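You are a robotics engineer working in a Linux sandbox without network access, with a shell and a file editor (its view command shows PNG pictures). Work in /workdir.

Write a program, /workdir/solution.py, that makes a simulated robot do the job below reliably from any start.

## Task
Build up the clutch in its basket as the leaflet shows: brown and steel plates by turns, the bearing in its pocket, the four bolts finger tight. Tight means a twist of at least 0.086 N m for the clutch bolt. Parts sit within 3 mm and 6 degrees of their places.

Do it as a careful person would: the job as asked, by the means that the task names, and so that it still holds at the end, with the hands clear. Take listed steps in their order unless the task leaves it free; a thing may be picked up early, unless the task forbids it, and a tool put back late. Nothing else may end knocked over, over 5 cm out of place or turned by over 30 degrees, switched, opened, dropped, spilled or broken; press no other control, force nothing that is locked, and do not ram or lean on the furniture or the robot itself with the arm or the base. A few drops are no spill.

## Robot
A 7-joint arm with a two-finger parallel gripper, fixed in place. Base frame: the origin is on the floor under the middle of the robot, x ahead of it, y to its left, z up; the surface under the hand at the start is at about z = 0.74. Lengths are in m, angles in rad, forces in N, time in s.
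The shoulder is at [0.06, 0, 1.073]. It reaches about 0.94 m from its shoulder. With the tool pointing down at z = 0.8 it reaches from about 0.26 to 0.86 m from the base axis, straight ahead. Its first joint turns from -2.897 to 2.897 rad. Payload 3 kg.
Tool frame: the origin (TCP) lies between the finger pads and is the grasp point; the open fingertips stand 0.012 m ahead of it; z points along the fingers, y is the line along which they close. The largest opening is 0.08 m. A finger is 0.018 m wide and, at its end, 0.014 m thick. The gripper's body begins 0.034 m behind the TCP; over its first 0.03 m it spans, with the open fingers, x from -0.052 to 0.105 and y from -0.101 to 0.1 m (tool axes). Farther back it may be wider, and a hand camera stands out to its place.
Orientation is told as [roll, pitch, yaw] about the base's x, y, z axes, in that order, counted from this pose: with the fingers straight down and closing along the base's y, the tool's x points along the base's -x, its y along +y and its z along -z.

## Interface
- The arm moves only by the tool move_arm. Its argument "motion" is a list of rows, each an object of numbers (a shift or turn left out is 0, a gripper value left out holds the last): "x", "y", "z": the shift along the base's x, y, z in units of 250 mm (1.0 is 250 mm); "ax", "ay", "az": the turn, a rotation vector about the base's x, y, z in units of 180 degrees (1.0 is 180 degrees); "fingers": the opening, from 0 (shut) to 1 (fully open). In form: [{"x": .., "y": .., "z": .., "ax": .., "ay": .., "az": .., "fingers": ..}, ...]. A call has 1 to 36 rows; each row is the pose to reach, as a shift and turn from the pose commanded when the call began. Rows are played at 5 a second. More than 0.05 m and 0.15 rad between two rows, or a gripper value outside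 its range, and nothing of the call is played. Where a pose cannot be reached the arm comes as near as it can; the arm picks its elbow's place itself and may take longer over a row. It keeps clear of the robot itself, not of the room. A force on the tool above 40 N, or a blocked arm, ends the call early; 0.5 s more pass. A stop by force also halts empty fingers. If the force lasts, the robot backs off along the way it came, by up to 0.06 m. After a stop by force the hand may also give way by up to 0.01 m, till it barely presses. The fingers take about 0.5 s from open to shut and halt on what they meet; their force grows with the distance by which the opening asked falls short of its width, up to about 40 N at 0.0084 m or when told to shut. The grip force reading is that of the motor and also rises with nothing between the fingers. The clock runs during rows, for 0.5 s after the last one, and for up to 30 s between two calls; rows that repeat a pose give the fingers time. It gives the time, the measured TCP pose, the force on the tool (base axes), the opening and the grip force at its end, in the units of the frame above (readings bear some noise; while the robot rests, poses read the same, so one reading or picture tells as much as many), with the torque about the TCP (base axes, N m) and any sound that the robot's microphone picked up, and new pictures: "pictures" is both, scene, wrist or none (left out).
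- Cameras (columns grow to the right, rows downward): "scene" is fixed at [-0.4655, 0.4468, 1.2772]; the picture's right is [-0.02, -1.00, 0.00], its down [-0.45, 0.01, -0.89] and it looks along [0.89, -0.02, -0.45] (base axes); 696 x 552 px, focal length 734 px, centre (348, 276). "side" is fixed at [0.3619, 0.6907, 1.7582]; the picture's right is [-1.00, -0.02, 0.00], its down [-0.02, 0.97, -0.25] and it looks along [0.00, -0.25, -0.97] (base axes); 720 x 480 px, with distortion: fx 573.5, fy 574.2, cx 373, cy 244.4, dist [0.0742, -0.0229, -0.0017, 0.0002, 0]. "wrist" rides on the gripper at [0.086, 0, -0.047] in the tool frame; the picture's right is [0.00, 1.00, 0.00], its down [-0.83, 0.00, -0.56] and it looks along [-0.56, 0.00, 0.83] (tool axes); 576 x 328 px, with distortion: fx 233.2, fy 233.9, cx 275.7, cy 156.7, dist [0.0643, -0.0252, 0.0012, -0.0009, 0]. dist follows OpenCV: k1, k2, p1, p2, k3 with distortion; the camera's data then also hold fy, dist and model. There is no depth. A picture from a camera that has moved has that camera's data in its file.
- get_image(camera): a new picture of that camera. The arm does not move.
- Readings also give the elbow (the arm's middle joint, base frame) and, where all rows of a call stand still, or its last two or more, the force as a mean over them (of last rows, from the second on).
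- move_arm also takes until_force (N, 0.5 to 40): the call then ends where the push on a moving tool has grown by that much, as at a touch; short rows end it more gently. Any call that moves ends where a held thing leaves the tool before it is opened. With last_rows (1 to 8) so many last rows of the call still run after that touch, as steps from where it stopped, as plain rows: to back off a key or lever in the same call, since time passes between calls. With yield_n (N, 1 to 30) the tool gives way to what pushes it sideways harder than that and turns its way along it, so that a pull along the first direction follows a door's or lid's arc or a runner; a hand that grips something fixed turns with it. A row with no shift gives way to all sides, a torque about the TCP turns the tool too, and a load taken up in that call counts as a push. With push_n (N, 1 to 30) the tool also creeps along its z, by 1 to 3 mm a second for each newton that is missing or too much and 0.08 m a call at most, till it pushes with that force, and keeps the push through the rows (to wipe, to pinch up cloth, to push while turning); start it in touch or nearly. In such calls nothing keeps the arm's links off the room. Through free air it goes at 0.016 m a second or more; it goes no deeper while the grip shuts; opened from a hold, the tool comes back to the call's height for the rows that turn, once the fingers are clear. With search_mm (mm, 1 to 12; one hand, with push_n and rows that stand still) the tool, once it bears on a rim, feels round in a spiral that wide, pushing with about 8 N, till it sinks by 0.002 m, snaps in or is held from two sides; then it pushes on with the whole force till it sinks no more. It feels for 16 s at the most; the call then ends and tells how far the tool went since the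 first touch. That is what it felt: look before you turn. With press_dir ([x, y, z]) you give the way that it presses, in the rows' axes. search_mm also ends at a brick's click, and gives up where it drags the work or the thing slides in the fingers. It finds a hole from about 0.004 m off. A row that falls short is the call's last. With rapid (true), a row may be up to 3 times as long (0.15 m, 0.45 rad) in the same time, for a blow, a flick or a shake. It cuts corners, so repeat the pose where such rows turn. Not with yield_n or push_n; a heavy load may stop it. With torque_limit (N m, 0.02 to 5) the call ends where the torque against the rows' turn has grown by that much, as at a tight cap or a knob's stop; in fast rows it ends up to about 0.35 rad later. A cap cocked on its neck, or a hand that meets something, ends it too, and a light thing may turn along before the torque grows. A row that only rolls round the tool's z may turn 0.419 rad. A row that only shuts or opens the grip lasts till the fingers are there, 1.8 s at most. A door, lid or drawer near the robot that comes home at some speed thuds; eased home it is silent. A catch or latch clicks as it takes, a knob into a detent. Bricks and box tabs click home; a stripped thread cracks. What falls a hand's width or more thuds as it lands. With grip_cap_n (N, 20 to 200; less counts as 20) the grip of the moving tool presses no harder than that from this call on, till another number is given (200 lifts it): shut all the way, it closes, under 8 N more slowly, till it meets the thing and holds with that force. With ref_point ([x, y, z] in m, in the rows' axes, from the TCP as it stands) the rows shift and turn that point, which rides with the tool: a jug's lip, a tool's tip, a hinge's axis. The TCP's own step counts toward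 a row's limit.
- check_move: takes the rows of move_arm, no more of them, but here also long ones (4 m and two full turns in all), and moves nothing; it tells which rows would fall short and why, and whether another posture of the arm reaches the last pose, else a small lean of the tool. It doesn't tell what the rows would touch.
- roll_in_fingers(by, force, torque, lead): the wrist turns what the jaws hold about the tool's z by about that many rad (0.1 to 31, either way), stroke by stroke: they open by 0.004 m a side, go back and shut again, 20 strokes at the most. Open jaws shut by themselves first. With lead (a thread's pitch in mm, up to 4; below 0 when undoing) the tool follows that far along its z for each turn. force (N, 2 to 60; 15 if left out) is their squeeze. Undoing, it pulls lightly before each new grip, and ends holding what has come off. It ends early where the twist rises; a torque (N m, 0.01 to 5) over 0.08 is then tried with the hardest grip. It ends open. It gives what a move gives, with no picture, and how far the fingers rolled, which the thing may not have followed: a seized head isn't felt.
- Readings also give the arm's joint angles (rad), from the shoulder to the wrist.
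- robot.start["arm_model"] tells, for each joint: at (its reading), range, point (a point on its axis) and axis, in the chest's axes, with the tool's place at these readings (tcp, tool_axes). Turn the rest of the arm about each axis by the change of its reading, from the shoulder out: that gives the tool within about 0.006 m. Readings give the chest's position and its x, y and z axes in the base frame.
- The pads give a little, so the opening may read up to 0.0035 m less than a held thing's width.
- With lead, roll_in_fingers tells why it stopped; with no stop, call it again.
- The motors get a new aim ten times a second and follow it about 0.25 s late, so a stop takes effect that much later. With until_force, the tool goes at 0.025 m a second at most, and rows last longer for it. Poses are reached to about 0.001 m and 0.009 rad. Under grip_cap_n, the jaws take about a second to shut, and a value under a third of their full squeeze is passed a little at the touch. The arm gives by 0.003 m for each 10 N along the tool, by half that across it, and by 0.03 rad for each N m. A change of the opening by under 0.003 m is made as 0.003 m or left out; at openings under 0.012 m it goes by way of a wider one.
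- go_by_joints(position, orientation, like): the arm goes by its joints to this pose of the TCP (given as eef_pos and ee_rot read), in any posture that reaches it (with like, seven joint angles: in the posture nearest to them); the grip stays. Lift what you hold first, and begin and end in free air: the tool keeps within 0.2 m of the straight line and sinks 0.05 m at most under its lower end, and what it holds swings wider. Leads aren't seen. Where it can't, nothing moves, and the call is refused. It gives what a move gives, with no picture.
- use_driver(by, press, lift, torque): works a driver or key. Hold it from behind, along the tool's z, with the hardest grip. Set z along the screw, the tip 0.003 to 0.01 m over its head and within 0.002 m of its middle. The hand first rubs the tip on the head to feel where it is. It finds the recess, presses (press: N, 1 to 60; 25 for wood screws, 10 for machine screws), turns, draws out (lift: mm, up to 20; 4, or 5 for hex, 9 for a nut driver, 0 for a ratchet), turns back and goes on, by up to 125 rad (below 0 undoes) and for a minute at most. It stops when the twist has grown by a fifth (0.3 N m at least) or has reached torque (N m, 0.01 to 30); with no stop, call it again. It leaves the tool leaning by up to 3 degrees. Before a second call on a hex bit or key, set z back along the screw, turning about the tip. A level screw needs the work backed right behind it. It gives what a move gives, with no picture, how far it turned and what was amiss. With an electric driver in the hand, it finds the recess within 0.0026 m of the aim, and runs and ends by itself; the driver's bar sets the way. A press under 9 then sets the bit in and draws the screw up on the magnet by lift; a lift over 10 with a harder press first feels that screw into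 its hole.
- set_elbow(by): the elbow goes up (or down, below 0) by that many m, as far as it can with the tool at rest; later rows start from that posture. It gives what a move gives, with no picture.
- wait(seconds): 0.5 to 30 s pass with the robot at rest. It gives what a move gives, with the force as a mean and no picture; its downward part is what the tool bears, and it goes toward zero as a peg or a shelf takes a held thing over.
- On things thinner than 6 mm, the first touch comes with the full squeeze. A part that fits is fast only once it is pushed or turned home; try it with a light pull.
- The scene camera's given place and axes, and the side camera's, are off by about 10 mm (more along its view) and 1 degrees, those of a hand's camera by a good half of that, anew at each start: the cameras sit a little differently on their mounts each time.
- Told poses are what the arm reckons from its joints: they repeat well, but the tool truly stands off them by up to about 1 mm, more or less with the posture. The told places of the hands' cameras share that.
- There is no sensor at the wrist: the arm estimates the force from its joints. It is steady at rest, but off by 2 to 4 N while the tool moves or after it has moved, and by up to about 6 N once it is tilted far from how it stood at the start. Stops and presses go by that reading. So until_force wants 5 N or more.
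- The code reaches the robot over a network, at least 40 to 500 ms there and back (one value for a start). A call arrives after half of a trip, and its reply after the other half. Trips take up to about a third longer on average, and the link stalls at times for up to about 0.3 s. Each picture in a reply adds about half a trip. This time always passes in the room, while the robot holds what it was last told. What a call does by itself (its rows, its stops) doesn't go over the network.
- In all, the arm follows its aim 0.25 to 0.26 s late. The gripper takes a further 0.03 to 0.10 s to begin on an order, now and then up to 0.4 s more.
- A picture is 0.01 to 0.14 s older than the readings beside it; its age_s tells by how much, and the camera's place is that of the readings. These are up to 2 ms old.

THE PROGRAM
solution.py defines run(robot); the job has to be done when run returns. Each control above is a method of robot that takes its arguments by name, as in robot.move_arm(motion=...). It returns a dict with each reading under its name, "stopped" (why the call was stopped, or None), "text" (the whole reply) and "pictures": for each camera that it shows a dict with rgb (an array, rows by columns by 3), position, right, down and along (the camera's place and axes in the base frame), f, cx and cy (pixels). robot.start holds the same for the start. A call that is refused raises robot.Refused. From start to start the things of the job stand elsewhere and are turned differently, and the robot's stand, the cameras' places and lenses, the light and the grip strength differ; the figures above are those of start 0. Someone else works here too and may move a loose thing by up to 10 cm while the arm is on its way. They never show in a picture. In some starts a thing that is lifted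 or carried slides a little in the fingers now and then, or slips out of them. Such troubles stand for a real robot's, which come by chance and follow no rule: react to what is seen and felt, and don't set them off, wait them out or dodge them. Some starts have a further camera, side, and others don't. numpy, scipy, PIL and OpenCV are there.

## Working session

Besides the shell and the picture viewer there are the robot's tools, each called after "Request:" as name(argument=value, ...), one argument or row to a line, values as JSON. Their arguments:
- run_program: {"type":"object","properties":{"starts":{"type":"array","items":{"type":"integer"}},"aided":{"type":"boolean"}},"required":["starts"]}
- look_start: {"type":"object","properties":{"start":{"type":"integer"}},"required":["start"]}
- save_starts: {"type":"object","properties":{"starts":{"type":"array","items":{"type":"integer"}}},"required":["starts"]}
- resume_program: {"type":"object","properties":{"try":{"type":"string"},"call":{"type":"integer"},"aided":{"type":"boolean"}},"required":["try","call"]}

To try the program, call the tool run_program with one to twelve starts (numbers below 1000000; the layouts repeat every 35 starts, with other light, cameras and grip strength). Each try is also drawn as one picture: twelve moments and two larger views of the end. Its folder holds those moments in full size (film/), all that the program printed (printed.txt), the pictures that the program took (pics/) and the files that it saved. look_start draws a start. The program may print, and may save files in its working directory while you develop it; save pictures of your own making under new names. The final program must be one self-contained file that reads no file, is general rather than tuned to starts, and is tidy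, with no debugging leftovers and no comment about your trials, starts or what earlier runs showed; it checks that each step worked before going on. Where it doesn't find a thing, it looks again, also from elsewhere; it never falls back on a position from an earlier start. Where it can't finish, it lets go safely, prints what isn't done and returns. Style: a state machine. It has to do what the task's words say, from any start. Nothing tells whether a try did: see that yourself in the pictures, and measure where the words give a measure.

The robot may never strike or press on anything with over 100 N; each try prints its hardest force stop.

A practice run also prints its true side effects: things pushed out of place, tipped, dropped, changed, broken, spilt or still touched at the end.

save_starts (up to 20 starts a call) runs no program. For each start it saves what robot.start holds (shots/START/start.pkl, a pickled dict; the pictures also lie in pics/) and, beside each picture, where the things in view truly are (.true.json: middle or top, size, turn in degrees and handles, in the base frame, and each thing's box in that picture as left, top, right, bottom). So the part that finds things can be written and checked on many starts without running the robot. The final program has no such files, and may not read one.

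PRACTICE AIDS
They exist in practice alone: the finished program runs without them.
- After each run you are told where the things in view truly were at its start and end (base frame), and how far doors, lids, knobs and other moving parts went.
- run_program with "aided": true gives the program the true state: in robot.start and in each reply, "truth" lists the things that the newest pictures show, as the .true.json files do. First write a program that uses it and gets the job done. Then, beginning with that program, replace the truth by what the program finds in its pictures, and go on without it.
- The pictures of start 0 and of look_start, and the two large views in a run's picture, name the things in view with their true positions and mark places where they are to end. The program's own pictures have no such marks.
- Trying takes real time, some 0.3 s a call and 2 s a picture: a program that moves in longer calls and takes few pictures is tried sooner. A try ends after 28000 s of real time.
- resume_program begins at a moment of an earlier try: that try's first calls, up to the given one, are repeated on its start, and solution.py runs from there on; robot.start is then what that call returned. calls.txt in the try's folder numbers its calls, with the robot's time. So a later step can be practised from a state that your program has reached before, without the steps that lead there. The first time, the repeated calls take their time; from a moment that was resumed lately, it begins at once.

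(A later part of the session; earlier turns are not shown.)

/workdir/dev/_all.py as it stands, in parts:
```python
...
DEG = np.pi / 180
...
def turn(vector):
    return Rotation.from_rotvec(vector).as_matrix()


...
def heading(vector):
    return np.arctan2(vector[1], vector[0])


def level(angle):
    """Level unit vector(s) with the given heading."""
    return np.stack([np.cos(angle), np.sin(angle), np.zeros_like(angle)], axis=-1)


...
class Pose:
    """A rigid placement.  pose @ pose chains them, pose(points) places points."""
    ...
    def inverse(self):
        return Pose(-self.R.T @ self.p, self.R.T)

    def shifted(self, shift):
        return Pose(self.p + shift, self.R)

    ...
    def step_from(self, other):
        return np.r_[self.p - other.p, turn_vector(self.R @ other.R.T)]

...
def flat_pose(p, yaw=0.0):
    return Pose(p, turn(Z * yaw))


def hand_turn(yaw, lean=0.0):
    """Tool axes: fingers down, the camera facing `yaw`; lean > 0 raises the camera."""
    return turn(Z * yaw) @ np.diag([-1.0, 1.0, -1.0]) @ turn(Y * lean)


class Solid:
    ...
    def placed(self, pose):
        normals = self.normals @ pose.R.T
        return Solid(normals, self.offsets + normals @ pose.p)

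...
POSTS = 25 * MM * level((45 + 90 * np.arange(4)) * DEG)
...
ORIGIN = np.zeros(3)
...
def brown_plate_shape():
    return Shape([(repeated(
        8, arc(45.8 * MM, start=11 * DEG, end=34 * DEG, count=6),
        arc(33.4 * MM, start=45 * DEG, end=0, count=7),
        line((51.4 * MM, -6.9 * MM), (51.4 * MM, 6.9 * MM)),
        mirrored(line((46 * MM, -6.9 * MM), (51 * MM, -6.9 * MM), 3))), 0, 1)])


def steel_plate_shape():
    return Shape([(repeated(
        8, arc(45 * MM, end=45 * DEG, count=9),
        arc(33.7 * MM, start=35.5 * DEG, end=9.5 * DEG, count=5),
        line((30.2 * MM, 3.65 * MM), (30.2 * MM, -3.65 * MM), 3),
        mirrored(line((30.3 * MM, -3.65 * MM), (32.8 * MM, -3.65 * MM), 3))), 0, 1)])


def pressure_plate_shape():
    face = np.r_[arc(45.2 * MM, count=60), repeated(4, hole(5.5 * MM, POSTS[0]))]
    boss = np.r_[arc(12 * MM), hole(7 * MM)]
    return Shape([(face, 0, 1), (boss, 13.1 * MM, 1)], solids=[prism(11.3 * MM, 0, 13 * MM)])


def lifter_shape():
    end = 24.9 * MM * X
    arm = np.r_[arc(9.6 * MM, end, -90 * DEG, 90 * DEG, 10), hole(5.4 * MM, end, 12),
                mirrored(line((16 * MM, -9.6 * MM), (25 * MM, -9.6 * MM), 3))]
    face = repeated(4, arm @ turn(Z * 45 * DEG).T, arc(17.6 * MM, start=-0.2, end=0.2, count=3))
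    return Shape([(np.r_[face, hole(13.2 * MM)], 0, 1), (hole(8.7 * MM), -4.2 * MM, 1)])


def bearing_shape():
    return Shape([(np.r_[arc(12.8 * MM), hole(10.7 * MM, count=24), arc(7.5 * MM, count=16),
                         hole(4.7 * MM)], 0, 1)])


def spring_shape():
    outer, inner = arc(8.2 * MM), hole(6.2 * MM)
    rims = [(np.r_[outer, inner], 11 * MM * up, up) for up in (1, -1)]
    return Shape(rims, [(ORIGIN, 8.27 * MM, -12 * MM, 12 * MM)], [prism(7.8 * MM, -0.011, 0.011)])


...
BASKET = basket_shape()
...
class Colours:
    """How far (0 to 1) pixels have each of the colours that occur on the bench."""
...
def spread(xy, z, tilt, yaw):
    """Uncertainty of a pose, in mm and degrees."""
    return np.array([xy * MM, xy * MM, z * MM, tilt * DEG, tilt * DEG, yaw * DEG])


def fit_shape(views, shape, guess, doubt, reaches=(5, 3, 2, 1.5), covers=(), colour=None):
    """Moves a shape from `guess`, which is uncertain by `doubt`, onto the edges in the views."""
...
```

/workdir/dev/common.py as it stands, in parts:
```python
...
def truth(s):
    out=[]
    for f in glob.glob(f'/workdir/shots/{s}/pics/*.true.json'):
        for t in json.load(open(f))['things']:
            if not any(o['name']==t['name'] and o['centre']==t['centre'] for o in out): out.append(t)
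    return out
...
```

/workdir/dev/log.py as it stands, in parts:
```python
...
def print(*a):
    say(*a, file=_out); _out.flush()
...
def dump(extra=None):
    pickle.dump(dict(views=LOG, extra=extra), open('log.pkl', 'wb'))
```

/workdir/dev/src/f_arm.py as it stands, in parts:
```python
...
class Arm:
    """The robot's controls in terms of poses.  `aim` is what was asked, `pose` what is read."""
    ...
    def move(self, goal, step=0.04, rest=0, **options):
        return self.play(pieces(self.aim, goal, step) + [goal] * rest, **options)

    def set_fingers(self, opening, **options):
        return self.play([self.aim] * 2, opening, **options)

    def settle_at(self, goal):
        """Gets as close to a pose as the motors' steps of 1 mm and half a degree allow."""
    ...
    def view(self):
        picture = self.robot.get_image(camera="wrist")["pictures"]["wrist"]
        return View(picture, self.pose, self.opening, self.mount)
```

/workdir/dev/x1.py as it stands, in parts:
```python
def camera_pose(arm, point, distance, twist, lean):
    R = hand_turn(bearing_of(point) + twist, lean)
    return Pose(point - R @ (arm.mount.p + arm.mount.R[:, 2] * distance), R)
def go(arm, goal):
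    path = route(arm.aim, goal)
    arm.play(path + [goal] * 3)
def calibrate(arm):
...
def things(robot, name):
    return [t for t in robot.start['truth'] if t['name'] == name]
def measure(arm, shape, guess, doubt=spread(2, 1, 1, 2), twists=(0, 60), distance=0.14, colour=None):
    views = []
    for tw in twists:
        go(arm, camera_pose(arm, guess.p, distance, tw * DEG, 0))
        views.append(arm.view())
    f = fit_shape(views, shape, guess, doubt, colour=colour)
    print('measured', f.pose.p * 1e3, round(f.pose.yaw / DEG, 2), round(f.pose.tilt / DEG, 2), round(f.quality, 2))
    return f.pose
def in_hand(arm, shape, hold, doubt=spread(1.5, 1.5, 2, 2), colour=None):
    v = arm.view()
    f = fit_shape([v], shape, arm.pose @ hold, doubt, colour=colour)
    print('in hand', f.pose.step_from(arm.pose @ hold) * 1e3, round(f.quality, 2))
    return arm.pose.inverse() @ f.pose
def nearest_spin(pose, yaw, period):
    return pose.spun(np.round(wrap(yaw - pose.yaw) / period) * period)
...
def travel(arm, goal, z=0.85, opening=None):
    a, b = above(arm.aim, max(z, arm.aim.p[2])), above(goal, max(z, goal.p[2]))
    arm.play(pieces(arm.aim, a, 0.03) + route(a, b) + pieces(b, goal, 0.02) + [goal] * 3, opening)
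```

```bash
cd /workdir/dev; cat src/f_arm.py log.py x1.py x2.py S.py common.py sheet.py build.py last.sh
```

```text
# ------------------------------------------------------------------ moving

SHOULDER = np.array([0.06, 0.0, 1.073])
WRIST_BEHIND, WRIST_ASIDE, ARM_REACH = 0.207, 0.088, 0.712
TWIST_RANGE = -108 * DEG, 198 * DEG     # of the hand's yaw against the arm's heading
MAX_ROWS = 36


class Setback(Exception):
    """A step did not work; the state machine decides how to go on."""


def box_points(*spans, gap=12 * MM):
    axes = [np.linspace(a, b, int(np.ceil(abs(b - a) / gap)) + 1) for a, b in spans]
    return np.array(list(itertools.product(*axes)))


HAND_BODY = np.vstack([
    box_points((-0.022, 0.022), (-0.102, 0.102), (-0.035, -0.035)),
    box_points((-0.03, 0.03), (-0.104, 0.104), (-0.07, -0.12), gap=0.03),
    box_points((-0.052, -0.052), (-0.02, 0.02), (-0.052, -0.09), gap=0.02),
    box_points((0.098, 0.098), (-0.017, 0.017), (-0.046, -0.046)),
    box_points((0.078, 0.115), (-0.017, 0.017), (-0.062, -0.085), gap=0.02),
    *(arc(0.055, Z * z, count=12)[:, 0] for z in (-0.13, -0.18, -0.23, -0.28))])


def finger_points(opening):
    points = []
    for side in (-1, 1):
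        sections = finger_sections(opening, side)
        shares = np.linspace(0, 1, 4)
        weights = np.array([np.kron([1 - u, u], [1 - v, v]) for u in shares for v in shares])
        for a, b in zip(sections, sections[1:]):
            points += [weights @ (a + share * (b - a)) for share in (0, 0.33, 0.67)]
    return np.vstack(points)


def bearing_of(point):
    """The heading of the arm when it reaches for a point."""
    return heading(point - SHOULDER)


def twist_of(pose):
    """The hand's yaw against the arm's heading, counted as the last joint has to turn it."""
    upright = swing(pose.axis, -Z) @ pose.R
    middle = np.mean(TWIST_RANGE)
    return wrap(heading(-upright[:, 0]) - bearing_of(pose.p) - middle) + middle


def stretch(pose):
    """How far the arm's wrist has to be from its shoulder."""
    flange = pose.p - WRIST_BEHIND * pose.axis - SHOULDER
    along = flange @ pose.axis
    return np.hypot(length(flange - along * pose.axis) - WRIST_ASIDE, along)


def within_reach(pose, spare=0.0):
    return (stretch(pose) < ARM_REACH - spare and apart(pose.p, SHOULDER) > 0.22
            and TWIST_RANGE[0] < twist_of(pose) < TWIST_RANGE[1])


def route(start, goal):
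    """Poses on the straight way to a goal, turning the way that the last joint allows."""
    twists = np.array([twist_of(start), twist_of(goal)])
    yaws = twists + np.unwrap([bearing_of(start.p), bearing_of(goal.p)])
    leans = np.array([turn_vector(swing(-Z, pose.axis)) for pose in (start, goal)])
    sweep = np.hypot(yaws[1] - yaws[0], length(leans[1] - leans[0]))
    count = int(np.ceil(max(sweep / 0.13, length(goal.p - start.p) / 0.04, 1)))
    blends = [np.array([1 - k / count, k / count]) for k in range(1, count + 1)]
    return [Pose(w @ [start.p, goal.p], turn(w @ leans) @ hand_turn(w @ yaws)) for w in blends]


def pieces(start, goal, step):
    """Poses on the straight way to a goal, `step` apart at most."""
    whole = goal.step_from(start)
    count = int(np.ceil(max(length(whole[:3]) / step, length(whole[3:]) / 0.13, 1) - 1e-6))
    return [start.nudged(whole * k / count) for k in range(1, count + 1)]


def row_to(start, pose):
    step = pose.step_from(start) / np.repeat([0.25, np.pi], 3)
    return dict(zip(("x", "y", "z", "ax", "ay", "az"), map(float, step)))


class Arm:
    """The robot's controls in terms of poses.  `aim` is what was asked, `pose` what is read."""

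    def __init__(self, robot):
        self.robot = robot
        self.note(robot.start)
        self.aim = self.pose
        camera = robot.start["pictures"]["wrist"]
        axes = Rotation.from_matrix(np.transpose([camera[k] for k in ("right", "down", "along")]))
        self.mount = self.pose.inverse() @ Pose(camera["position"], axes.as_matrix())

    def note(self, reply):
        self.reply = reply
        turned = Rotation.from_euler("xyz", reply["ee_rot"]).as_matrix()
        self.pose = Pose(reply["eef_pos"], turned @ hand_turn(0))
        self.force = np.array(reply["ft_force"])
        self.opening = reply["gripper_width"]
        return reply

    def call(self, control, **arguments):
        """Uses a control that leaves the arm where it sees fit."""
        self.note(getattr(self.robot, control)(**arguments))
        self.aim = self.pose
        return self.reply

    def can_follow(self, poses):
        sparse = poses[::-len(poses) // MAX_ROWS][::-1]
        try:
            reply = self.robot.check_move(motion=[row_to(self.aim, pose) for pose in sparse])
        except self.robot.Refused:
            return False
        return "would fall short" not in reply

    def play(self, poses, opening=None, **options):
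        """Plays poses as rows; tells why it stopped early, if it did."""
        while poses:
            turns = [length(pose.step_from(self.aim)[3:]) for pose in poses[:MAX_ROWS]]
            count = next((k for k, angle in enumerate(turns) if angle > 2.9), len(turns))
            rows = [row_to(self.aim, pose) for pose in poses[:count]]
            if opening is not None:
                rows = [dict(row, fingers=float(np.clip(opening / 0.08, 0, 1))) for row in rows]
            self.note(self.robot.move_arm(motion=rows, **options))
            self.aim, poses = poses[count - 1], poses[count:]
            if self.reply["stopped"]:
                self.aim = self.pose
                return self.reply["stopped"]
        return None

    def move(self, goal, step=0.04, rest=0, **options):
        return self.play(pieces(self.aim, goal, step) + [goal] * rest, **options)

    def set_fingers(self, opening, **options):
        return self.play([self.aim] * 2, opening, **options)

    def settle_at(self, goal):
        """Gets as close to a pose as the motors' steps of 1 mm and half a degree allow."""
        grain = np.repeat([MM, 0.5 * DEG], 3)
        for _ in range(3):
            steps = goal.step_from(self.pose) / grain
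            if np.abs(steps).max() < 0.62:
                break
            self.move(self.aim.nudged(np.round(steps) * grain), rest=3)

    def view(self):
        picture = self.robot.get_image(camera="wrist")["pictures"]["wrist"]
        return View(picture, self.pose, self.opening, self.mount)
import pickle, time
LOG = []
_out = open('log.txt', 'w')
say = print
def print(*a):
    say(*a, file=_out); _out.flush()
_view, _play = Arm.view, Arm.play
def _logged_view(self):
    r = self.robot.get_image(camera="wrist")
    picture = r["pictures"]["wrist"]
    LOG.append(dict(picture, p=self.pose.p, R=self.pose.R, w=self.opening, truth=r.get('truth'), q=self.reply['joint angles'], t=self.reply['t'], mount=(self.mount.p, self.mount.R)))
    print('   [view %d]' % (len(LOG) - 1))
    return View(picture, self.pose, self.opening, self.mount)
def _logged_play(self, poses, opening=None, **options):
    stop = _play(self, poses, opening, **options)
    r = self.reply
    print('   [t %.1f n%d p %s err %s F %s w %.1f g %.0f %s %s]' % (r['t'], len(poses), np.round(self.pose.p * 1e3, 1), np.round(self.pose.step_from(poses[-1]) * 1e3, 1), r['ft_force'], self.opening * 1e3, r['grasp_force'], stop or '', {k: v for k, v in r.items() if k not in KEYS and k != 'mean force'} or ''))
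    return stop
KEYS = {'stopped', 'text', 't', 'eef_pos', 'ee_rot', 'ft_force', 'ft_torque', 'gripper_width', 'grasp_force', 'joint angles', 'elbow', 'chest position', 'chest axes', 'pictures', 'truth', "joints allow a turn about the tool's z of", 'arm_model'}
Arm.view, Arm.play = _logged_view, _logged_play
np.set_printoptions(suppress=True, linewidth=200, precision=2)
def dump(extra=None):
    pickle.dump(dict(views=LOG, extra=extra), open('log.pkl', 'wb'))
def camera_pose(arm, point, distance, twist, lean):
    R = hand_turn(bearing_of(point) + twist, lean)
    return Pose(point - R @ (arm.mount.p + arm.mount.R[:, 2] * distance), R)
def go(arm, goal):
    path = route(arm.aim, goal)
    arm.play(path + [goal] * 3)
def calibrate(arm):
    first = View(arm.robot.start['pictures']['wrist'], arm.pose, arm.opening, arm.mount)
    score, basket = find_basket(first, 0.74)
    if score < 0.2:
        go(arm, camera_pose(arm, SHOULDER * [1, 1, 0] + 0.6 * level(bearing_of(arm.pose.p) + 0.4) + 0.74 * Z, 0.45, 0, 0))
        score, basket = find_basket(arm.view(), 0.74)
    basket = basket.spun(np.round((bearing_of(basket.p) - basket.yaw) / (np.pi / 2)) * np.pi / 2)
    told = arm.mount
    views, fits = [], []
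    for distance, twist, lean in [(0.2, 0, 0), (0.15, -90, 0), (0.15, 0, 0), (0.16, 0, -0.3), (0.15, 90, 0), (0.125, 90, 0.55), (0.15, 180, 0)]:
        go(arm, camera_pose(arm, basket(Z * 0.035), distance, twist * DEG, lean))
        v = arm.view(); views.append(v)
        g = slide_onto_edges(v, BASKET, basket, 24 if len(views) < 3 else 9)
        f = fit_shape([v], BASKET, g, spread(6, 6, 1, 2), (7, 5, 3, 2, 1.5)); fits.append(f)
        arm.mount, basket = solve_mount(views, fits, arm.mount, basket, told)
        if len(views) == 7: print(round(f.quality, 2), arm.mount.step_from(told) * 1e3, basket.p * 1e3, basket.yaw / DEG)
        ms = [view.camera.inverse() @ fit.pose for view, fit in zip(views, fits)]
        for view, fit, m in zip(views, fits, ms):
            view.set_mount(arm.mount)
            fit.pose = view.camera @ m
    return basket

def things(robot, name):
    return [t for t in robot.start['truth'] if t['name'] == name]
def measure(arm, shape, guess, doubt=spread(2, 1, 1, 2), twists=(0, 60), distance=0.14, colour=None):
    views = []
    for tw in twists:
        go(arm, camera_pose(arm, guess.p, distance, tw * DEG, 0))
        views.append(arm.view())
    f = fit_shape(views, shape, guess, doubt, colour=colour)
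    print('measured', f.pose.p * 1e3, round(f.pose.yaw / DEG, 2), round(f.pose.tilt / DEG, 2), round(f.quality, 2))
    return f.pose
def in_hand(arm, shape, hold, doubt=spread(1.5, 1.5, 2, 2), colour=None):
    v = arm.view()
    f = fit_shape([v], shape, arm.pose @ hold, doubt, colour=colour)
    print('in hand', f.pose.step_from(arm.pose @ hold) * 1e3, round(f.quality, 2))
    return arm.pose.inverse() @ f.pose
def nearest_spin(pose, yaw, period):
    return pose.spun(np.round(wrap(yaw - pose.yaw) / period) * period)
def above(pose, z):
    return Pose([*pose.p[:2], z], pose.R)
def travel(arm, goal, z=0.85, opening=None):
    a, b = above(arm.aim, max(z, arm.aim.p[2])), above(goal, max(z, goal.p[2]))
    arm.play(pieces(arm.aim, a, 0.03) + route(a, b) + pieces(b, goal, 0.02) + [goal] * 3, opening)
def plate(arm, basket, t, shape, inner, along, k):
    top = t['foot_top_z'][1]
    pose = measure(arm, shape, flat_pose([*t['centre'][:2], top], t['yaw'] * DEG))
    pose = nearest_spin(pose, basket.yaw + along, 45 * DEG)
    grasp = pose @ Pose([0, 0, 0.012 - 0.006], hand_turn(0))
    travel(arm, grasp.shifted(Z * 0.012), 0.8, inner - 0.006)
    arm.settle_at(grasp.shifted(Z * 0.012))
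    arm.move(arm.aim.shifted(-Z * 0.012), 0.004, rest=2, until_force=8)
    arm.view()
    arm.set_fingers(inner + 0.008)
    arm.view()
    hold = arm.pose.inverse() @ pose
    arm.move(arm.aim.shifted(Z * 0.03), 0.01, rest=3)
    hold = in_hand(arm, shape, hold)
    place = basket @ flat_pose(Z * 0.085, along)
    travel(arm, place @ hold.inverse())
    hold = in_hand(arm, shape, hold)
    goal = basket @ flat_pose(Z * 0.0505, along) @ hold.inverse()
    arm.settle_at(goal.shifted(Z * 0.032))
    arm.move(arm.aim.shifted(-Z * 0.032), 0.005, rest=2, until_force=8)
    arm.view()
    arm.set_fingers(inner - 0.008)
    arm.view()
    arm.move(arm.aim.shifted(Z * 0.05), rest=3)
    v = arm.view()
    f = max((fit_shape([v], shape, basket @ flat_pose(Z * z), spread(.5, .5, .3, .5), (2, 1.5), [s.placed(basket) for s in BASKET.solids[3:]]) for z in np.arange(0.02, 0.05, 0.001)), key=lambda f: f.quality)
    print('seated', (basket.inverse() @ f.pose).p * 1e3, f.quality)
def run(robot):
    arm = Arm(robot)
    basket = calibrate(arm)
    B, S = things(robot, 'friction plate'), things(robot, 'steel plate')
    try:
        plate(arm, basket, B[0], brown_plate_shape(), 0.0363, 0, 0)
        plate(arm, basket, S[1], steel_plate_shape(), 0.0324, np.pi / 2, 1)
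    finally:
        dump()
from common import *
import build
open('/workdir/dev/_all.py','w').write(build.source())
from _all import *
np.set_printoptions(suppress=True,linewidth=170,precision=2)
NOM=Pose([.086,0,-.0479],np.array([[0,1,0],[-.827,0,-.5622],[-.5622,0,.827]]).T)
def mkview(p,mount): return View(p,Pose(p['p'],p['R']),p['w'],mount)
def draw(view,items,k=3,size=None,gain=1.0,centre=None):
    im=np.clip(up(view.rgb,k)*gain,0,255).astype(np.uint8); allp=[]
    for n,(shape,pose) in enumerate(items):
        _,px,nr,b=seen_outline(view,shape,pose); allp.append(px)
        for q,m in zip(px,nr):
            c=(q+.5)*k-.5; t=np.array([m[1],-m[0]])*1.5
            cv2.line(im,tuple(((c-t)*16).astype(int)),tuple(((c+t)*16).astype(int)),[(255,255,0),(0,255,255),(255,0,255)][n%3],1,cv2.LINE_AA,4)
    if size:
        a=allp[0] if len(allp[0]) else view.project(items[0][1].p)[None]; c=((a.min(0)+a.max(0))/2 if centre is None else view.project(centre))*k
        im=cv2.getRectSubPix(im,(size,size),(float(round(c[0]))+.5,float(round(c[1]))+.5))
    return im
import pickle, json, glob, os, numpy as np, cv2
def start(s): return pickle.load(open(f'/workdir/shots/{s}/start.pkl','rb'))
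def truth(s):
    out=[]
    for f in glob.glob(f'/workdir/shots/{s}/pics/*.true.json'):
        for t in json.load(open(f))['things']:
            if not any(o['name']==t['name'] and o['centre']==t['centre'] for o in out): out.append(t)
    return out
def save(n,im): cv2.imwrite('/workdir/v/'+n+'.png', im[...,::-1] if im.ndim==3 else im)
def up(im,k): return cv2.resize(im,None,fx=k,fy=k,interpolation=cv2.INTER_CUBIC)
def grid(ims,n):
    h=max(i.shape[0] for i in ims); w=max(i.shape[1] for i in ims)
    out=np.zeros((h*((len(ims)+n-1)//n),w*n,3),np.uint8)
    for k,i in enumerate(ims):
        if i.ndim==2: i=np.dstack([i]*3)
        out[k//n*h:k//n*h+i.shape[0],k%n*w:k%n*w+i.shape[1]]=i
    return out
from common import *
import sys
run=sorted(glob.glob('/workdir/runs/*'))[-1] if sys.argv[1]=='-' else glob.glob('/workdir/runs/'+sys.argv[1])[0]
L=pickle.load(open(run+'/log.pkl','rb'))['views']
idx=[]
for a in sys.argv[2].split(','):
    idx+=list(range(*map(int,a.split(':')))) if ':' in a else [int(a)]
k=float(sys.argv[3]) if len(sys.argv)>3 else 1
box=list(map(int,sys.argv[4].split(','))) if len(sys.argv)>4 else [0,0,576,328]
ims=[]
for i in idx:
    if i>=len(L): break
    im=L[i]['rgb'][box[1]:box[3],box[0]:box[2]]; im=np.clip(up(im,k)*min(1.6,100/np.median(L[i]['rgb'][...,1])),0,255).astype(np.uint8)
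    cv2.putText(im,str(i),(3,18),0,.6,(255,255,0),2); ims.append(im)
save('a',grid(ims,min(len(ims),max(1,1750//ims[0].shape[1]))))
import glob,sys
def source(extra=()):
    return ''.join(open(f).read() for f in sorted(glob.glob('/workdir/dev/src/*.py')))+''.join('\n\n'+open(f).read() for f in extra)
if __name__=='__main__':
    open('/workdir/solution.py','w').write(source(sys.argv[1:]))
ls -d /workdir/runs/* | tail -${1:-1} | head -1
```

View /workdir/start0/pics/000_side.png

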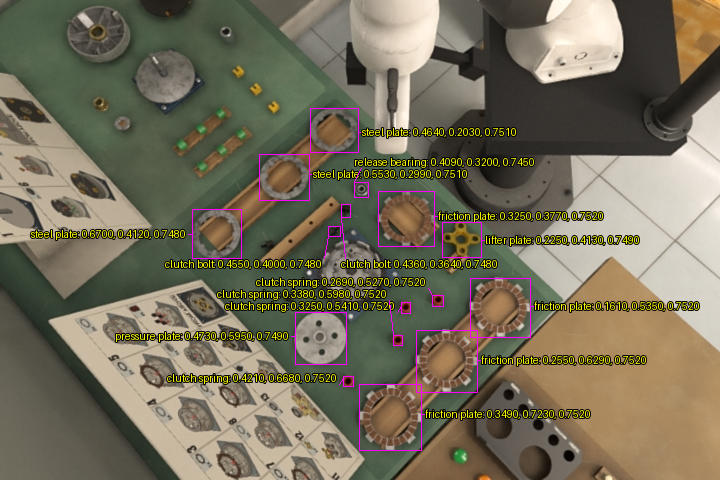

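```bash
cd /workdir/dev; python3 sheet.py 005_start1 7:13 1; ls ../runs/006_start0; python3 -c "
from common import *
for t in truth(0): print(t)
"
```

```text
calls.txt
film
film.png
log.pkl
log.txt
pics
printed.txt
solution.py
{'name': 'friction plate', 'centre': [0.325, 0.377, 0.752], 'size': [0.103, 0.103, 0.003], 'yaw': -45.0, 'tilt': 0, 'foot_top_z': [0.75, 0.753], 'box': [276, -6, 345, 72]}
{'name': 'steel plate', 'centre': [0.464, 0.203, 0.751], 'size': [0.09, 0.09, 0.002], 'yaw': -41.0, 'tilt': 0, 'foot_top_z': [0.75, 0.752], 'box': [187, 96, 236, 141]}
{'name': 'friction plate', 'centre': [0.161, 0.535, 0.752], 'size': [0.103, 0.103, 0.003], 'yaw': -45.0, 'tilt': 0, 'foot_top_z': [0.75, 0.753]}
{'name': 'steel plate', 'centre': [0.553, 0.299, 0.751], 'size': [0.09, 0.09, 0.002], 'yaw': -46.0, 'tilt': 0, 'foot_top_z': [0.75, 0.752], 'box': [243, 140, 286, 176]}
{'name': 'friction plate', 'centre': [0.255, 0.629, 0.752], 'size': [0.103, 0.103, 0.003], 'yaw': -45.0, 'tilt': 0, 'foot_top_z': [0.75, 0.753], 'box': [462, -18, 534, 17]}
{'name': 'steel plate', 'centre': [0.67, 0.412, 0.748], 'size': [0.09, 0.09, 0.002], 'yaw': -46.0, 'tilt': 9, 'foot_top_z': [0.74, 0.756], 'box': [295, 185, 332, 211]}
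{'name': 'friction plate', 'centre': [0.349, 0.723, 0.752], 'size': [0.103, 0.103, 0.003], 'yaw': -45.0, 'tilt': 0, 'foot_top_z': [0.75, 0.753], 'box': [496, 9, 575, 83]}
{'name': 'pressure plate', 'centre': [0.473, 0.595, 0.749], 'size': [0.09, 0.09, 0.019], 'yaw': -126.0, 'tilt': 0, 'foot_top_z': [0.74, 0.759], 'box': [394, 97, 447, 142]}
{'name': 'clutch spring', 'centre': [0.325, 0.541, 0.752], 'size': [0.017, 0.017, 0.024], 'yaw': -136.0, 'tilt': 0, 'foot_top_z': [0.74, 0.764], 'box': [409, 26, 429, 41]}
{'name': 'clutch spring', 'centre': [0.421, 0.668, 0.752], 'size': [0.017, 0.017, 0.024], 'yaw': -20.0, 'tilt': 0, 'foot_top_z': [0.74, 0.764], 'box': [466, 88, 486, 101]}
{'name': 'clutch spring', 'centre': [0.338, 0.598, 0.752], 'size': [0.017, 0.017, 0.024], 'yaw': 101.0, 'tilt': 0, 'foot_top_z': [0.74, 0.764], 'box': [444, 34, 465, 49]}
{'name': 'clutch spring', 'centre': [0.269, 0.527, 0.752], 'size': [0.017, 0.017, 0.024], 'yaw': 157.0, 'tilt': 0, 'foot_top_z': [0.74, 0.764], 'box': [412, -18, 434, -5]}
{'name': 'lifter plate', 'centre': [0.225, 0.413, 0.749], 'size': [0.054, 0.054, 0.006], 'yaw': -45.0, 'tilt': 12, 'foot_top_z': [0.739, 0.76]}
{'name': 'release bearing', 'centre': [0.409, 0.32, 0.745], 'size': [0.026, 0.026, 0.01], 'yaw': -154.0, 'tilt': 0, 'foot_top_z': [0.74, 0.75], 'box': [266, 81, 281, 98]}
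{'name': 'clutch bolt', 'centre': [0.436, 0.364, 0.748], 'size': [0.015, 0.015, 0.023], 'yaw': -98.0, 'tilt': 100, 'foot_top_z': [0.738, 0.757], 'box': [291, 100, 304, 109]}
{'name': 'clutch bolt', 'centre': [0.455, 0.4, 0.748], 'size': [0.015, 0.015, 0.023], 'yaw': 32.0, 'tilt': 100, 'foot_top_z': [0.738, 0.757], 'box': [313, 109, 322, 121]}
```

View /workdir/v/a.png

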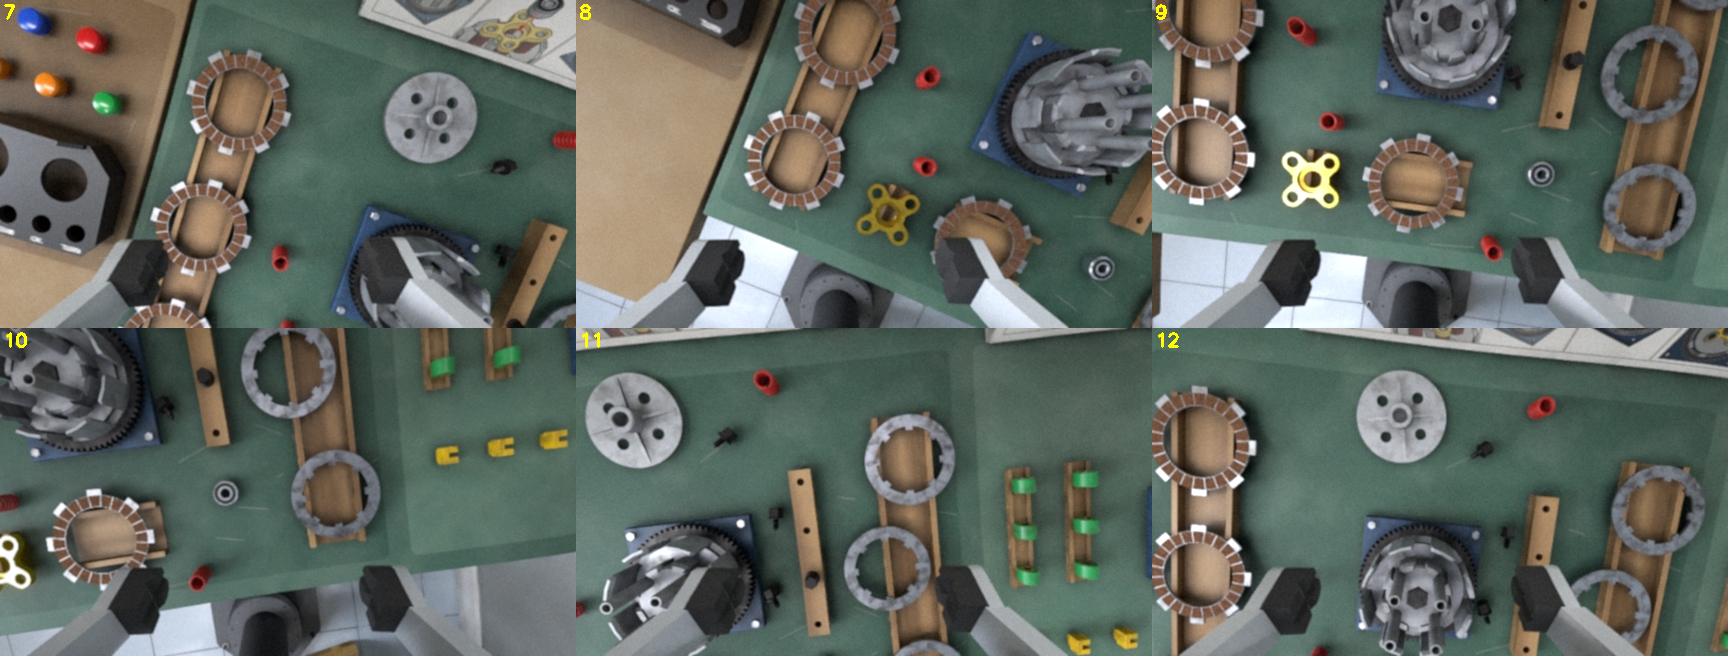

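```bash
cd /workdir/dev; cat > x3.py <<'EOF'
def plate(arm, basket, t, shape, inner, along, k):
    top = t['foot_top_z'][1]
    if t['tilt'] > 2:
        views = []
        for tw in (0, 70):
            go(arm, camera_pose(arm, np.array(t['centre']), 0.14, tw * DEG, 0)); views.append(arm.view())
        fits = [fit_shape(views, shape, Pose(np.array(t['centre']) + Z * 0.001, turn(level(a) * t['tilt'] * DEG) @ turn(Z * t['yaw'] * DEG)), spread(2, 2, 3, 3)) for a in np.arange(8) * np.pi / 4]
        f = max(fits, key=lambda f: f.quality); pose = f.pose
        print('tilted', pose.p * 1e3, pose.axis, f.quality)
    else:
        pose = measure(arm, shape, flat_pose([*t['centre'][:2], top], t['yaw'] * DEG))
    pose = nearest_spin(pose, basket.yaw + along, 45 * DEG)
    grasp = pose @ Pose([0, 0, 0.012 - 0.005], hand_turn(0))
    travel(arm, grasp.shifted(pose.axis * 0.012), 0.8, inner - 0.006)
    arm.settle_at(grasp.shifted(pose.axis * 0.012))
    arm.move(arm.aim.shifted(-pose.axis * 0.012), 0.004, rest=2, until_force=8)
    arm.set_fingers(inner + 0.008)
    hold = arm.pose.inverse() @ pose
    arm.move(arm.aim.shifted(Z * 0.03), 0.01, rest=3)
    hold = in_hand(arm, shape, hold)
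    place = basket @ flat_pose(Z * 0.085, along)
    travel(arm, place @ hold.inverse())
    hold = in_hand(arm, shape, hold)
    goal = basket @ flat_pose(Z * 0.0505, along) @ hold.inverse()
    arm.settle_at(goal.shifted(Z * 0.032))
    arm.move(arm.aim.shifted(-Z * 0.032), 0.005, rest=2, until_force=8)
    arm.set_fingers(inner - 0.008)
    arm.move(arm.aim.shifted(Z * 0.05), rest=3)
    seated(arm, basket, shape, 0.02, 0.055)
def seated(arm, basket, shape, lo, hi, at=flat_pose(ORIGIN)):
    v = arm.view()
    f = max((fit_shape([v], shape, (basket @ at).shifted(Z * z), spread(.5, .5, .3, .5), (2, 1.5), [s.placed(basket) for s in BASKET.solids[3:]]) for z in np.arange(lo, hi, 0.001)), key=lambda f: f.quality)
    print('seated', (basket.inverse() @ f.pose).p * 1e3, f.quality)
def outside(arm, basket, shape, pose, tip, width, at, start, end, yaw_pick, gap=0.012):
    """tip: fingertip height in part frame; at: placement in basket; start/end: heights of the part's origin"""
    grasp = pose @ Pose([0, 0, tip + 0.012], hand_turn(yaw_pick))
    travel(arm, grasp.shifted(pose.axis * 0.02), 0.8, width + gap)
    arm.settle_at(grasp.shifted(pose.axis * 0.02))
    arm.move(arm.aim.shifted(-pose.axis * 0.02), 0.004, rest=2, until_force=8)
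    arm.set_fingers(0)
    hold = arm.pose.inverse() @ pose
    arm.move(arm.aim.shifted(Z * 0.03), 0.01, rest=3)
    hold = in_hand(arm, shape, hold)
    goal = (basket @ at).shifted(Z * start) @ hold.inverse()
    travel(arm, goal, 0.87)
    hold = in_hand(arm, shape, hold)
    goal = (basket @ at).shifted(Z * start) @ hold.inverse()
    arm.settle_at(goal)
    print('off by', arm.pose.step_from(goal) * 1e3)
    arm.move(arm.aim.shifted(Z * (end - start)), 0.003, rest=2, until_force=8)
    print('part at', (basket.inverse() @ arm.pose @ hold).p * 1e3)
    arm.view()
    arm.set_fingers(width + 0.005)
    arm.move(arm.aim.shifted(Z * 0.05), rest=3)
def run(robot):
    arm = Arm(robot)
    basket = calibrate(arm)
    B, S = things(robot, 'friction plate'), things(robot, 'steel plate')
    try:
        for k in range(4):
            plate(arm, basket, B[k], brown_plate_shape(), 0.0363, 0 if abs(B[k]['centre'][0] - 0.325) < 0.01 else np.pi / 2, 0)
            if k < 3: plate(arm, basket, S[k], steel_plate_shape(), 0.0324, np.pi / 2, 1)
        t = things(robot, 'pressure plate')[0]; sh = pressure_plate_shape()
        pose = max((fit_shape([v], sh, flat_pose([*t['centre'][:2], 0.745], a), spread(2, 1, 1, 8)) for v in [go(arm, camera_pose(arm, np.array(t['centre']), 0.14, 0, 0)) or arm.view()] for a in np.arange(6) * 15 * DEG), key=lambda f: f.quality).pose
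        pose = nearest_spin(measure(arm, sh, pose), basket.yaw + 1, 90 * DEG)
        outside(arm, basket, sh, pose, 0.006, 0.024, flat_pose(ORIGIN), 0.087, 0.045, 0)
        seated(arm, basket, sh, 0.04, 0.06)
        sh = spring_shape()
        for k, t in enumerate(things(robot, 'clutch spring')):
            pose = measure(arm, sh, flat_pose(t['centre'], basket.yaw + 90 * DEG), spread(2, .3, .3, .1), distance=0.12, colour=Colours.red)
            outside(arm, basket, sh, pose, 0.002, 0.0166, flat_pose(POSTS[k], (45 + 90 * (k % 2)) * DEG), 0.094, 0.060, 0)
        arm.view()
    finally:
        dump((basket.p, basket.yaw, arm.mount.p, arm.mount.R))
EOF
python3 build.py log.py x1.py x3.py
```

```text
(no output)
```

Request:
run_program(
  starts=[0],
  aided=true,
)

```text
start 0: the program ran to its end; ended at 361 s after 223 calls; force stops 0; side effects: none; picture: runs/007_start0/film.png
truly, at the start (base frame, m): friction plate middle [0.325, 0.377, 0.752], turned -45.0 degrees; steel plate middle [0.464, 0.203, 0.751], turned -41.0 degrees; friction plate middle [0.161, 0.535, 0.752], turned -45.0 degrees; steel plate middle [0.553, 0.299, 0.751], turned -46.0 degrees; friction plate middle [0.255, 0.629, 0.752], turned -45.0 degrees; steel plate middle [0.67, 0.412, 0.748], turned -46.0 degrees; friction plate middle [0.349, 0.723, 0.752], turned -45.0 degrees; pressure plate middle [0.473, 0.595, 0.749], turned -126.0 degrees; clutch spring middle [0.325, 0.541, 0.752], turned -136.0 degrees; clutch spring middle [0.421, 0.668, 0.752], turned -20.0 degrees; clutch spring middle [0.338, 0.598, 0.752], turned 101.0 degrees; clutch spring middle [0.269, 0.527, 0.752], turned 157.0 degrees; lifter plate middle [0.225, 0.413, 0.749],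 turned -45.0 degrees; release bearing middle [0.409, 0.32, 0.745], turned -154.0 degrees; clutch bolt middle [0.436, 0.364, 0.748], turned -98.0 degrees; clutch bolt middle [0.455, 0.4, 0.748], turned 32.0 degrees
truly, at the end (base frame, m): friction plate middle [0.42, 0.482, 0.767], turned -45.0 degrees; steel plate middle [0.422, 0.482, 0.77], turned -46.0 degrees; friction plate middle [0.421, 0.482, 0.772], turned -45.0 degrees; steel plate middle [0.421, 0.482, 0.775], turned -45.0 degrees; friction plate middle [0.421, 0.482, 0.778], turned -45.0 degrees; steel plate middle [0.421, 0.482, 0.78], turned -45.0 degrees; friction plate middle [0.421, 0.482, 0.783], turned -45.0 degrees; pressure plate middle [0.473, 0.595, 0.749], turned -126.0 degrees; clutch spring middle [0.421, 0.506, 0.796], turned 180.0 degrees; clutch spring middle [0.396, 0.482, 0.796], turned 36.0 degrees; clutch spring middle [0.421, 0.457, 0.796], turned 57.0 degrees; clutch spring middle [0.445, 0.481, 0.796], turned -159.0 degrees; lifter plate middle [0.225, 0.413, 0.749], turned -45.0 degrees; release bearing middle [0.409, 0.32, 0.745], turned -154.0 degrees; clutch bolt middle [0.436, 0.364, 0.748], turned -98.0 degrees; clutch bolt middle [0.455, 0.4, 0.748], turned 32.0 degrees
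```

```bash
cd /workdir/dev; grep -n "seated" ../runs/007_start0/log.txt; awk '/seated/{n++} n>=7' ../runs/007_start0/log.txt | head -60 | cut -c1-170
```

```text
36:seated [-0.44  0.3  29.61] 0.5952693066858162
56:seated [ 0.76 -0.35 31.05] 0.5258532368230644
78:seated [ 0.23  0.21 34.52] 0.7855397627419943
98:seated [ 0.16 -0.16 36.57] 0.6307446613612617
120:seated [ 0.31 -0.43 39.57] 0.7654487002544224
140:seated [-0.03 -0.1  41.54] 0.776379097500083
161:seated [ 0.47 -0.59 44.47] 0.8175326323754682
187:seated [-0.38  0.12 45.67] 0.35693997147219264
seated [ 0.47 -0.59 44.47] 0.8175326323754682
   [t 227.3 n14 p [476.6 598.7 812.4] err [-0.6  0.1 -0.4  0.   0.   1. ] F [2.1, 0.1, -0.8] w 28.1 g 0  ]
   [view 42]
   [t 229.0 n4 p [476.7 599.7 808.5] err [ 0.2 -0.2 -0.4  0.   0.  -0.8] F [2.4, 0.3, 0.2] w 28.1 g 0  ]
   [view 43]
   [t 232.2 n12 p [470.9 601.6 808.6] err [-0.3 -0.1 -0.3 -2.7  1.  -2. ] F [1.6, -0.1, -2.1] w 28.1 g 0  ]
   [view 44]
measured [472.1  595.89 745.37] 54.02 0.25 0.84
   [t 235.0 n9 p [472.  596.1 783.4] err [-0.   0.1  0.  -0.6 -0.9  1.3] F [1.9, -0.7, -0.9] w 36.1 g 0  ]
   [t 236.3 n7 p [472.4 596.9 777.2] err [ 0.3  0.9 13.8 -1.4 -0.3  1.3] F [2.2, -0.6, -0.9] w 36.1 g 0 stopped in row 3: the force on the tool changed by as much as was 
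   [t 237.6 n2 p [472.  596.  777.7] err [-0.4 -0.9  0.5 -3.2  2.3 -0. ] F [3.9, 0.9, -0.2] w 0.0 g 29  ]
   [t 239.4 n6 p [471.6 596.1 807.5] err [-0.8 -0.8  0.3  0.8 -0.6  0. ] F [1.8, -0.3, -2.0] w 0.0 g 30  ]
   [view 45]
in hand [ -0.65  -0.11   0.33  13.59  -0.45 -24.31] 0.13
   [t 244.4 n21 p [419.9 480.2 859.5] err [-0.9 -1.2  0.2 -0.5  0.2 -1.7] F [1.8, 1.3, -0.1] w 0.0 g 29  ]
   [view 46]
in hand [-0.77 -0.2   0.2   5.58  6.51 -2.7 ] 0.21
   [t 246.1 n4 p [421.4 482.6 859.6] err [-0.4 -0.8  0.3 -0.   0.2 -2.3] F [1.1, 0.9, -0.1] w 0.0 g 30  ]
   [t 247.5 n4 p [421.2 481.7 858.6] err [-0.6 -0.7  0.3 -0.   0.2 -2.3] F [1.6, 1.1, 0.4] w 0.0 g 29  ]
off by [-0.18 -0.1  -0.49 -3.18 -1.99  3.73]
   [t 251.3 n16 p [421.6 481.8 816.7] err [-0.2 -0.6  0.4 -0.   0.2 -2.3] F [1.8, 0.4, -1.2] w 0.0 g 30  ]
part at [ 0.12 -0.27 44.6 ]
   [view 47]
   [t 252.7 n2 p [421.7 481.8 816.8] err [-0.1 -0.6  0.5 -0.   0.2 -2.3] F [1.7, 0.4, -1.2] w 29.1 g 0  ]
   [t 254.3 n5 p [421.4 481.8 866.7] err [-0.4 -0.6  0.4 -0.   0.2 -2.3] F [2.0, 1.1, -1.5] w 29.1 g 0  ]
   [view 48]
seated [-0.38  0.12 45.67] 0.35693997147219264
   [t 256.6 n7 p [333.2 554.2 799.6] err [-0.5 -0.9  0.4  3.1  1.8 -3.3] F [1.6, 1.4, 0.6] w 29.1 g 0  ]
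   [view 49]
   [t 259.9 n12 p [316.3 555.1 799.2] err [-0.8 -0.5 -0.  -1.1  1.7 -1.5] F [2.2, 0.0, -0.8] w 29.1 g 0  ]
   [view 50]
measured [324.63 541.03 752.26] 135.14 0.1 0.66
   [t 262.1 n7 p [324.1 540.  786.3] err [-0.5 -1.   0.  -2.6 -0.1 -2.7] F [1.6, -0.2, -0.6] w 29.1 g 0  ]
   [t 263.5 n4 p [323.9 541.1 786.4] err [-0.7 -0.9  0.1 -2.6 -0.1 -2.7] F [1.9, -0.7, -1.2] w 29.1 g 0  ]
   [t 264.9 n4 p [325.1 541.  786.5] err [-0.5 -1.   0.2 -2.6 -0.1 -2.7] F [1.6, -0.7, -1.3] w 29.1 g 0  ]
   [t 266.9 n7 p [326.  541.2 768.4] err [ 0.4 -0.8  2.1 -7.5 -9.3 -6.7] F [2.3, -1.3, 2.9] w 29.1 g 0  ]
   [t 268.2 n2 p [326.  541.5 768.5] err [  0.4  -0.5   2.2  -4.7 -12.1  -6.7] F [2.9, 0.0, 2.1] w 15.9 g 39  ]
   [t 270.0 n6 p [325.2 541.5 796.7] err [-0.4 -0.5  0.4  1.7 -1.5 -6.7] F [1.5, 1.1, -2.2] w 15.9 g 40  ]
   [view 51]
in hand [ 1.1   0.62  0.77 31.16 14.84 -0.09] 0.77
   [t 273.8 n15 p [419.8 506.2 850.2] err [-0.8 -1.1  0.4  1.5 -1.2  2.2] F [1.9, 1.2, -1.6] w 15.9 g 40  ]
   [view 52]
in hand [-0.15  0.08 -0.31 15.62 -4.32  0.17] 0.66
   [t 275.4 n4 p [421.  507.2 850.4] err [-0.6 -1.1  0.6  1.  -0.8 -7.3] F [1.7, 1.6, -1.2] w 15.9 g 40  ]
   [t 276.8 n4 p [421.  507.2 850.3] err [-0.6 -1.1  0.5  1.  -0.8 -7. ] F [1.6, 1.5, -1.1] w 15.9 g 40  ]
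off by [ 0.16 -0.28  0.24 -0.88  3.54  1.86]
   [t 280.3 n14 p [420.3 507.1 816.3] err [-1.3 -1.2  0.5  1.  -0.8 -7. ] F [0.7, -0.1, -0.1] w 15.9 g 40  ]
part at [16.97 17.82 60.24]
   [view 53]
   [t 281.7 n2 p [420.3 507.1 816.3] err [-1.3 -1.2  0.5  1.  -0.8 -7. ] F [0.8, -0.1, 0.0] w 21.8 g 0  ]
   [t 283.3 n5 p [420.6 507.8 866. ] err [-1.  -0.5  0.2  1.  -0.8 -7. ] F [0.8, 1.1, -2.2] w 21.8 g 0  ]
   [t 285.5 n8 p [429.6 681.  799.2] err [-0.6 -0.8 -0.   2.6 -1.4 -3.3] F [1.3, -0.2, -1.8] w 21.8 g 0  ]
   [view 54]
   [t 288.7 n12 p [413.1 682.1 800.1] err [-0.6 -0.8  0.9  2.6  1.6 -4.5] F [2.2, 1.3, -1.1] w 21.8 g 0  ]
   [view 55]
measured [420.39 668.83 752.09] 135.14 0.08 0.61
   [t 291.2 n7 p [419.7 668.2 786.3] err [-0.6 -0.6  0.2  1.7  0.7 -5.7] F [2.5, 0.1, 0.0] w 28.9 g 0  ]
   [t 292.6 n4 p [420.9 669.2 786.2] err [-0.4 -0.6  0.1  2.4  1.4 -6.4] F [2.5, 0.1, -0.4] w 28.9 g 0  ]
   [t 294.6 n7 p [421.  669.  766.6] err [-0.4 -0.8  0.5  2.4  1.4 -6.4] F [1.1, -1.5, 0.5] w 28.9 g 0  ]
   [t 295.8 n2 p [421.  669.  766.6] err [-0.4 -0.8  0.5  2.4  1.4 -6.4] F [1.2, -1.4, 0.6] w 15.6 g 40  ]
```

```bash
cd /workdir/dev; python3 - <<'EOF'
s=open('x3.py').read()
s=s.replace("pose = nearest_spin(measure(arm, sh, pose), basket.yaw + 1, 90 * DEG)","pose = nearest_spin(measure(arm, sh, pose), basket.yaw, 90 * DEG)")
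s=s.replace("flat_pose(t['centre'], basket.yaw + 90 * DEG)","flat_pose(t['centre'], heading(np.array(t['centre']) - basket.p))")
s=s.replace("""        arm.view()
    finally""","""        t = things(robot, 'lifter plate')[0]; sh = lifter_shape()
        views = []
        for tw in (0, 70):
            go(arm, camera_pose(arm, np.array(t['centre']), 0.12, tw * DEG, 0)); views.append(arm.view())
        fits = [fit_shape(views, sh, Pose(np.array(t['centre']) + Z * 0.003, turn(level(a) * t['tilt'] * DEG) @ turn(Z * t['yaw'] * DEG)), spread(2, 2, 3, 3)) for a in np.arange(8) * np.pi / 4]
        f = max(fits, key=lambda f: f.quality); pose = nearest_spin(f.pose, basket.yaw + np.pi, 90 * DEG)
        print('lifter', pose.p * 1e3, pose.axis, f.quality)
        outside(arm, basket, sh, pose, -0.0055, 0.0352, flat_pose(ORIGIN), 0.094, 0.080, 0)
        seated(arm, basket, sh, 0.07, 0.09)
        t = things(robot, 'release bearing')[0]; sh = bearing_shape()
        pose = measure(arm, sh, flat_pose([*t['centre'][:2], 0.75], basket.yaw + np.pi), spread(2, .3, .3, .1), distance=0.12)
        outside(arm, basket, sh, pose, -0.005, 0.026, flat_pose(ORIGIN), 0.10, 0.086, 0)
        seated(arm, basket, sh, 0.08, 0.095)
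        for tw in (0, 90):
            go(arm, camera_pose(arm, basket(Z * 0.07), 0.13, tw * DEG, 0)); arm.view()
    finally""")
open('x3.py','w').write(s)
EOF
python3 build.py log.py x1.py x3.py
```

```text
(no output)
```

Request:
run_program(
  starts=[0],
  aided=true,
)

```text
start 0: the program ran to its end; ended at 424 s after 256 calls; force stops 0; side effects: cl lifter is still touched; picture: runs/008_start0/film.png
truly, at the start (base frame, m): friction plate middle [0.325, 0.377, 0.752], turned -45.0 degrees; steel plate middle [0.464, 0.203, 0.751], turned -41.0 degrees; friction plate middle [0.161, 0.535, 0.752], turned -45.0 degrees; steel plate middle [0.553, 0.299, 0.751], turned -46.0 degrees; friction plate middle [0.255, 0.629, 0.752], turned -45.0 degrees; steel plate middle [0.67, 0.412, 0.748], turned -46.0 degrees; friction plate middle [0.349, 0.723, 0.752], turned -45.0 degrees; pressure plate middle [0.473, 0.595, 0.749], turned -126.0 degrees; clutch spring middle [0.325, 0.541, 0.752], turned -136.0 degrees; clutch spring middle [0.421, 0.668, 0.752], turned -20.0 degrees; clutch spring middle [0.338, 0.598, 0.752], turned 101.0 degrees; clutch spring middle [0.269, 0.527, 0.752], turned 157.0 degrees; lifter plate middle [0.225, 0.413, 0.749], turned -45.0 degrees; release bearing middle [0.409, 0.32, 0.745], turned -154.0 degrees; clutch bolt middle [0.436, 0.364, 0.748], turned -98.0 degrees; clutch bolt middle [0.455, 0.4, 0.748], turned 32.0 degrees
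truly, at the end (base frame, m): friction plate middle [0.421, 0.481, 0.767], turned -45.0 degrees; steel plate middle [0.421, 0.481, 0.77], turned -45.0 degrees; friction plate middle [0.42, 0.482, 0.772], turned -46.0 degrees; steel plate middle [0.421, 0.481, 0.775], turned -45.0 degrees; friction plate middle [0.421, 0.482, 0.777], turned -45.0 degrees; steel plate middle [0.421, 0.482, 0.78], turned -45.0 degrees; friction plate middle [0.42, 0.482, 0.783], turned -45.0 degrees; pressure plate middle [0.421, 0.481, 0.794], turned -135.0 degrees; clutch spring middle [0.42, 0.506, 0.801], turned 166.0 degrees; clutch spring middle [0.397, 0.482, 0.801], turned 71.0 degrees; clutch spring middle [0.421, 0.456, 0.801], turned 68.0 degrees; clutch spring middle [0.446, 0.482, 0.801], turned 172.0 degrees; lifter plate middle [0.413, 0.49, 0.856], turned -127.0 degrees; release bearing middle [0.409, 0.32, 0.745], turned -154.0 degrees; clutch bolt middle [0.436, 0.364, 0.748], turned -98.0 degrees; clutch bolt middle [0.455, 0.4, 0.748], turned 32.0 degrees
```

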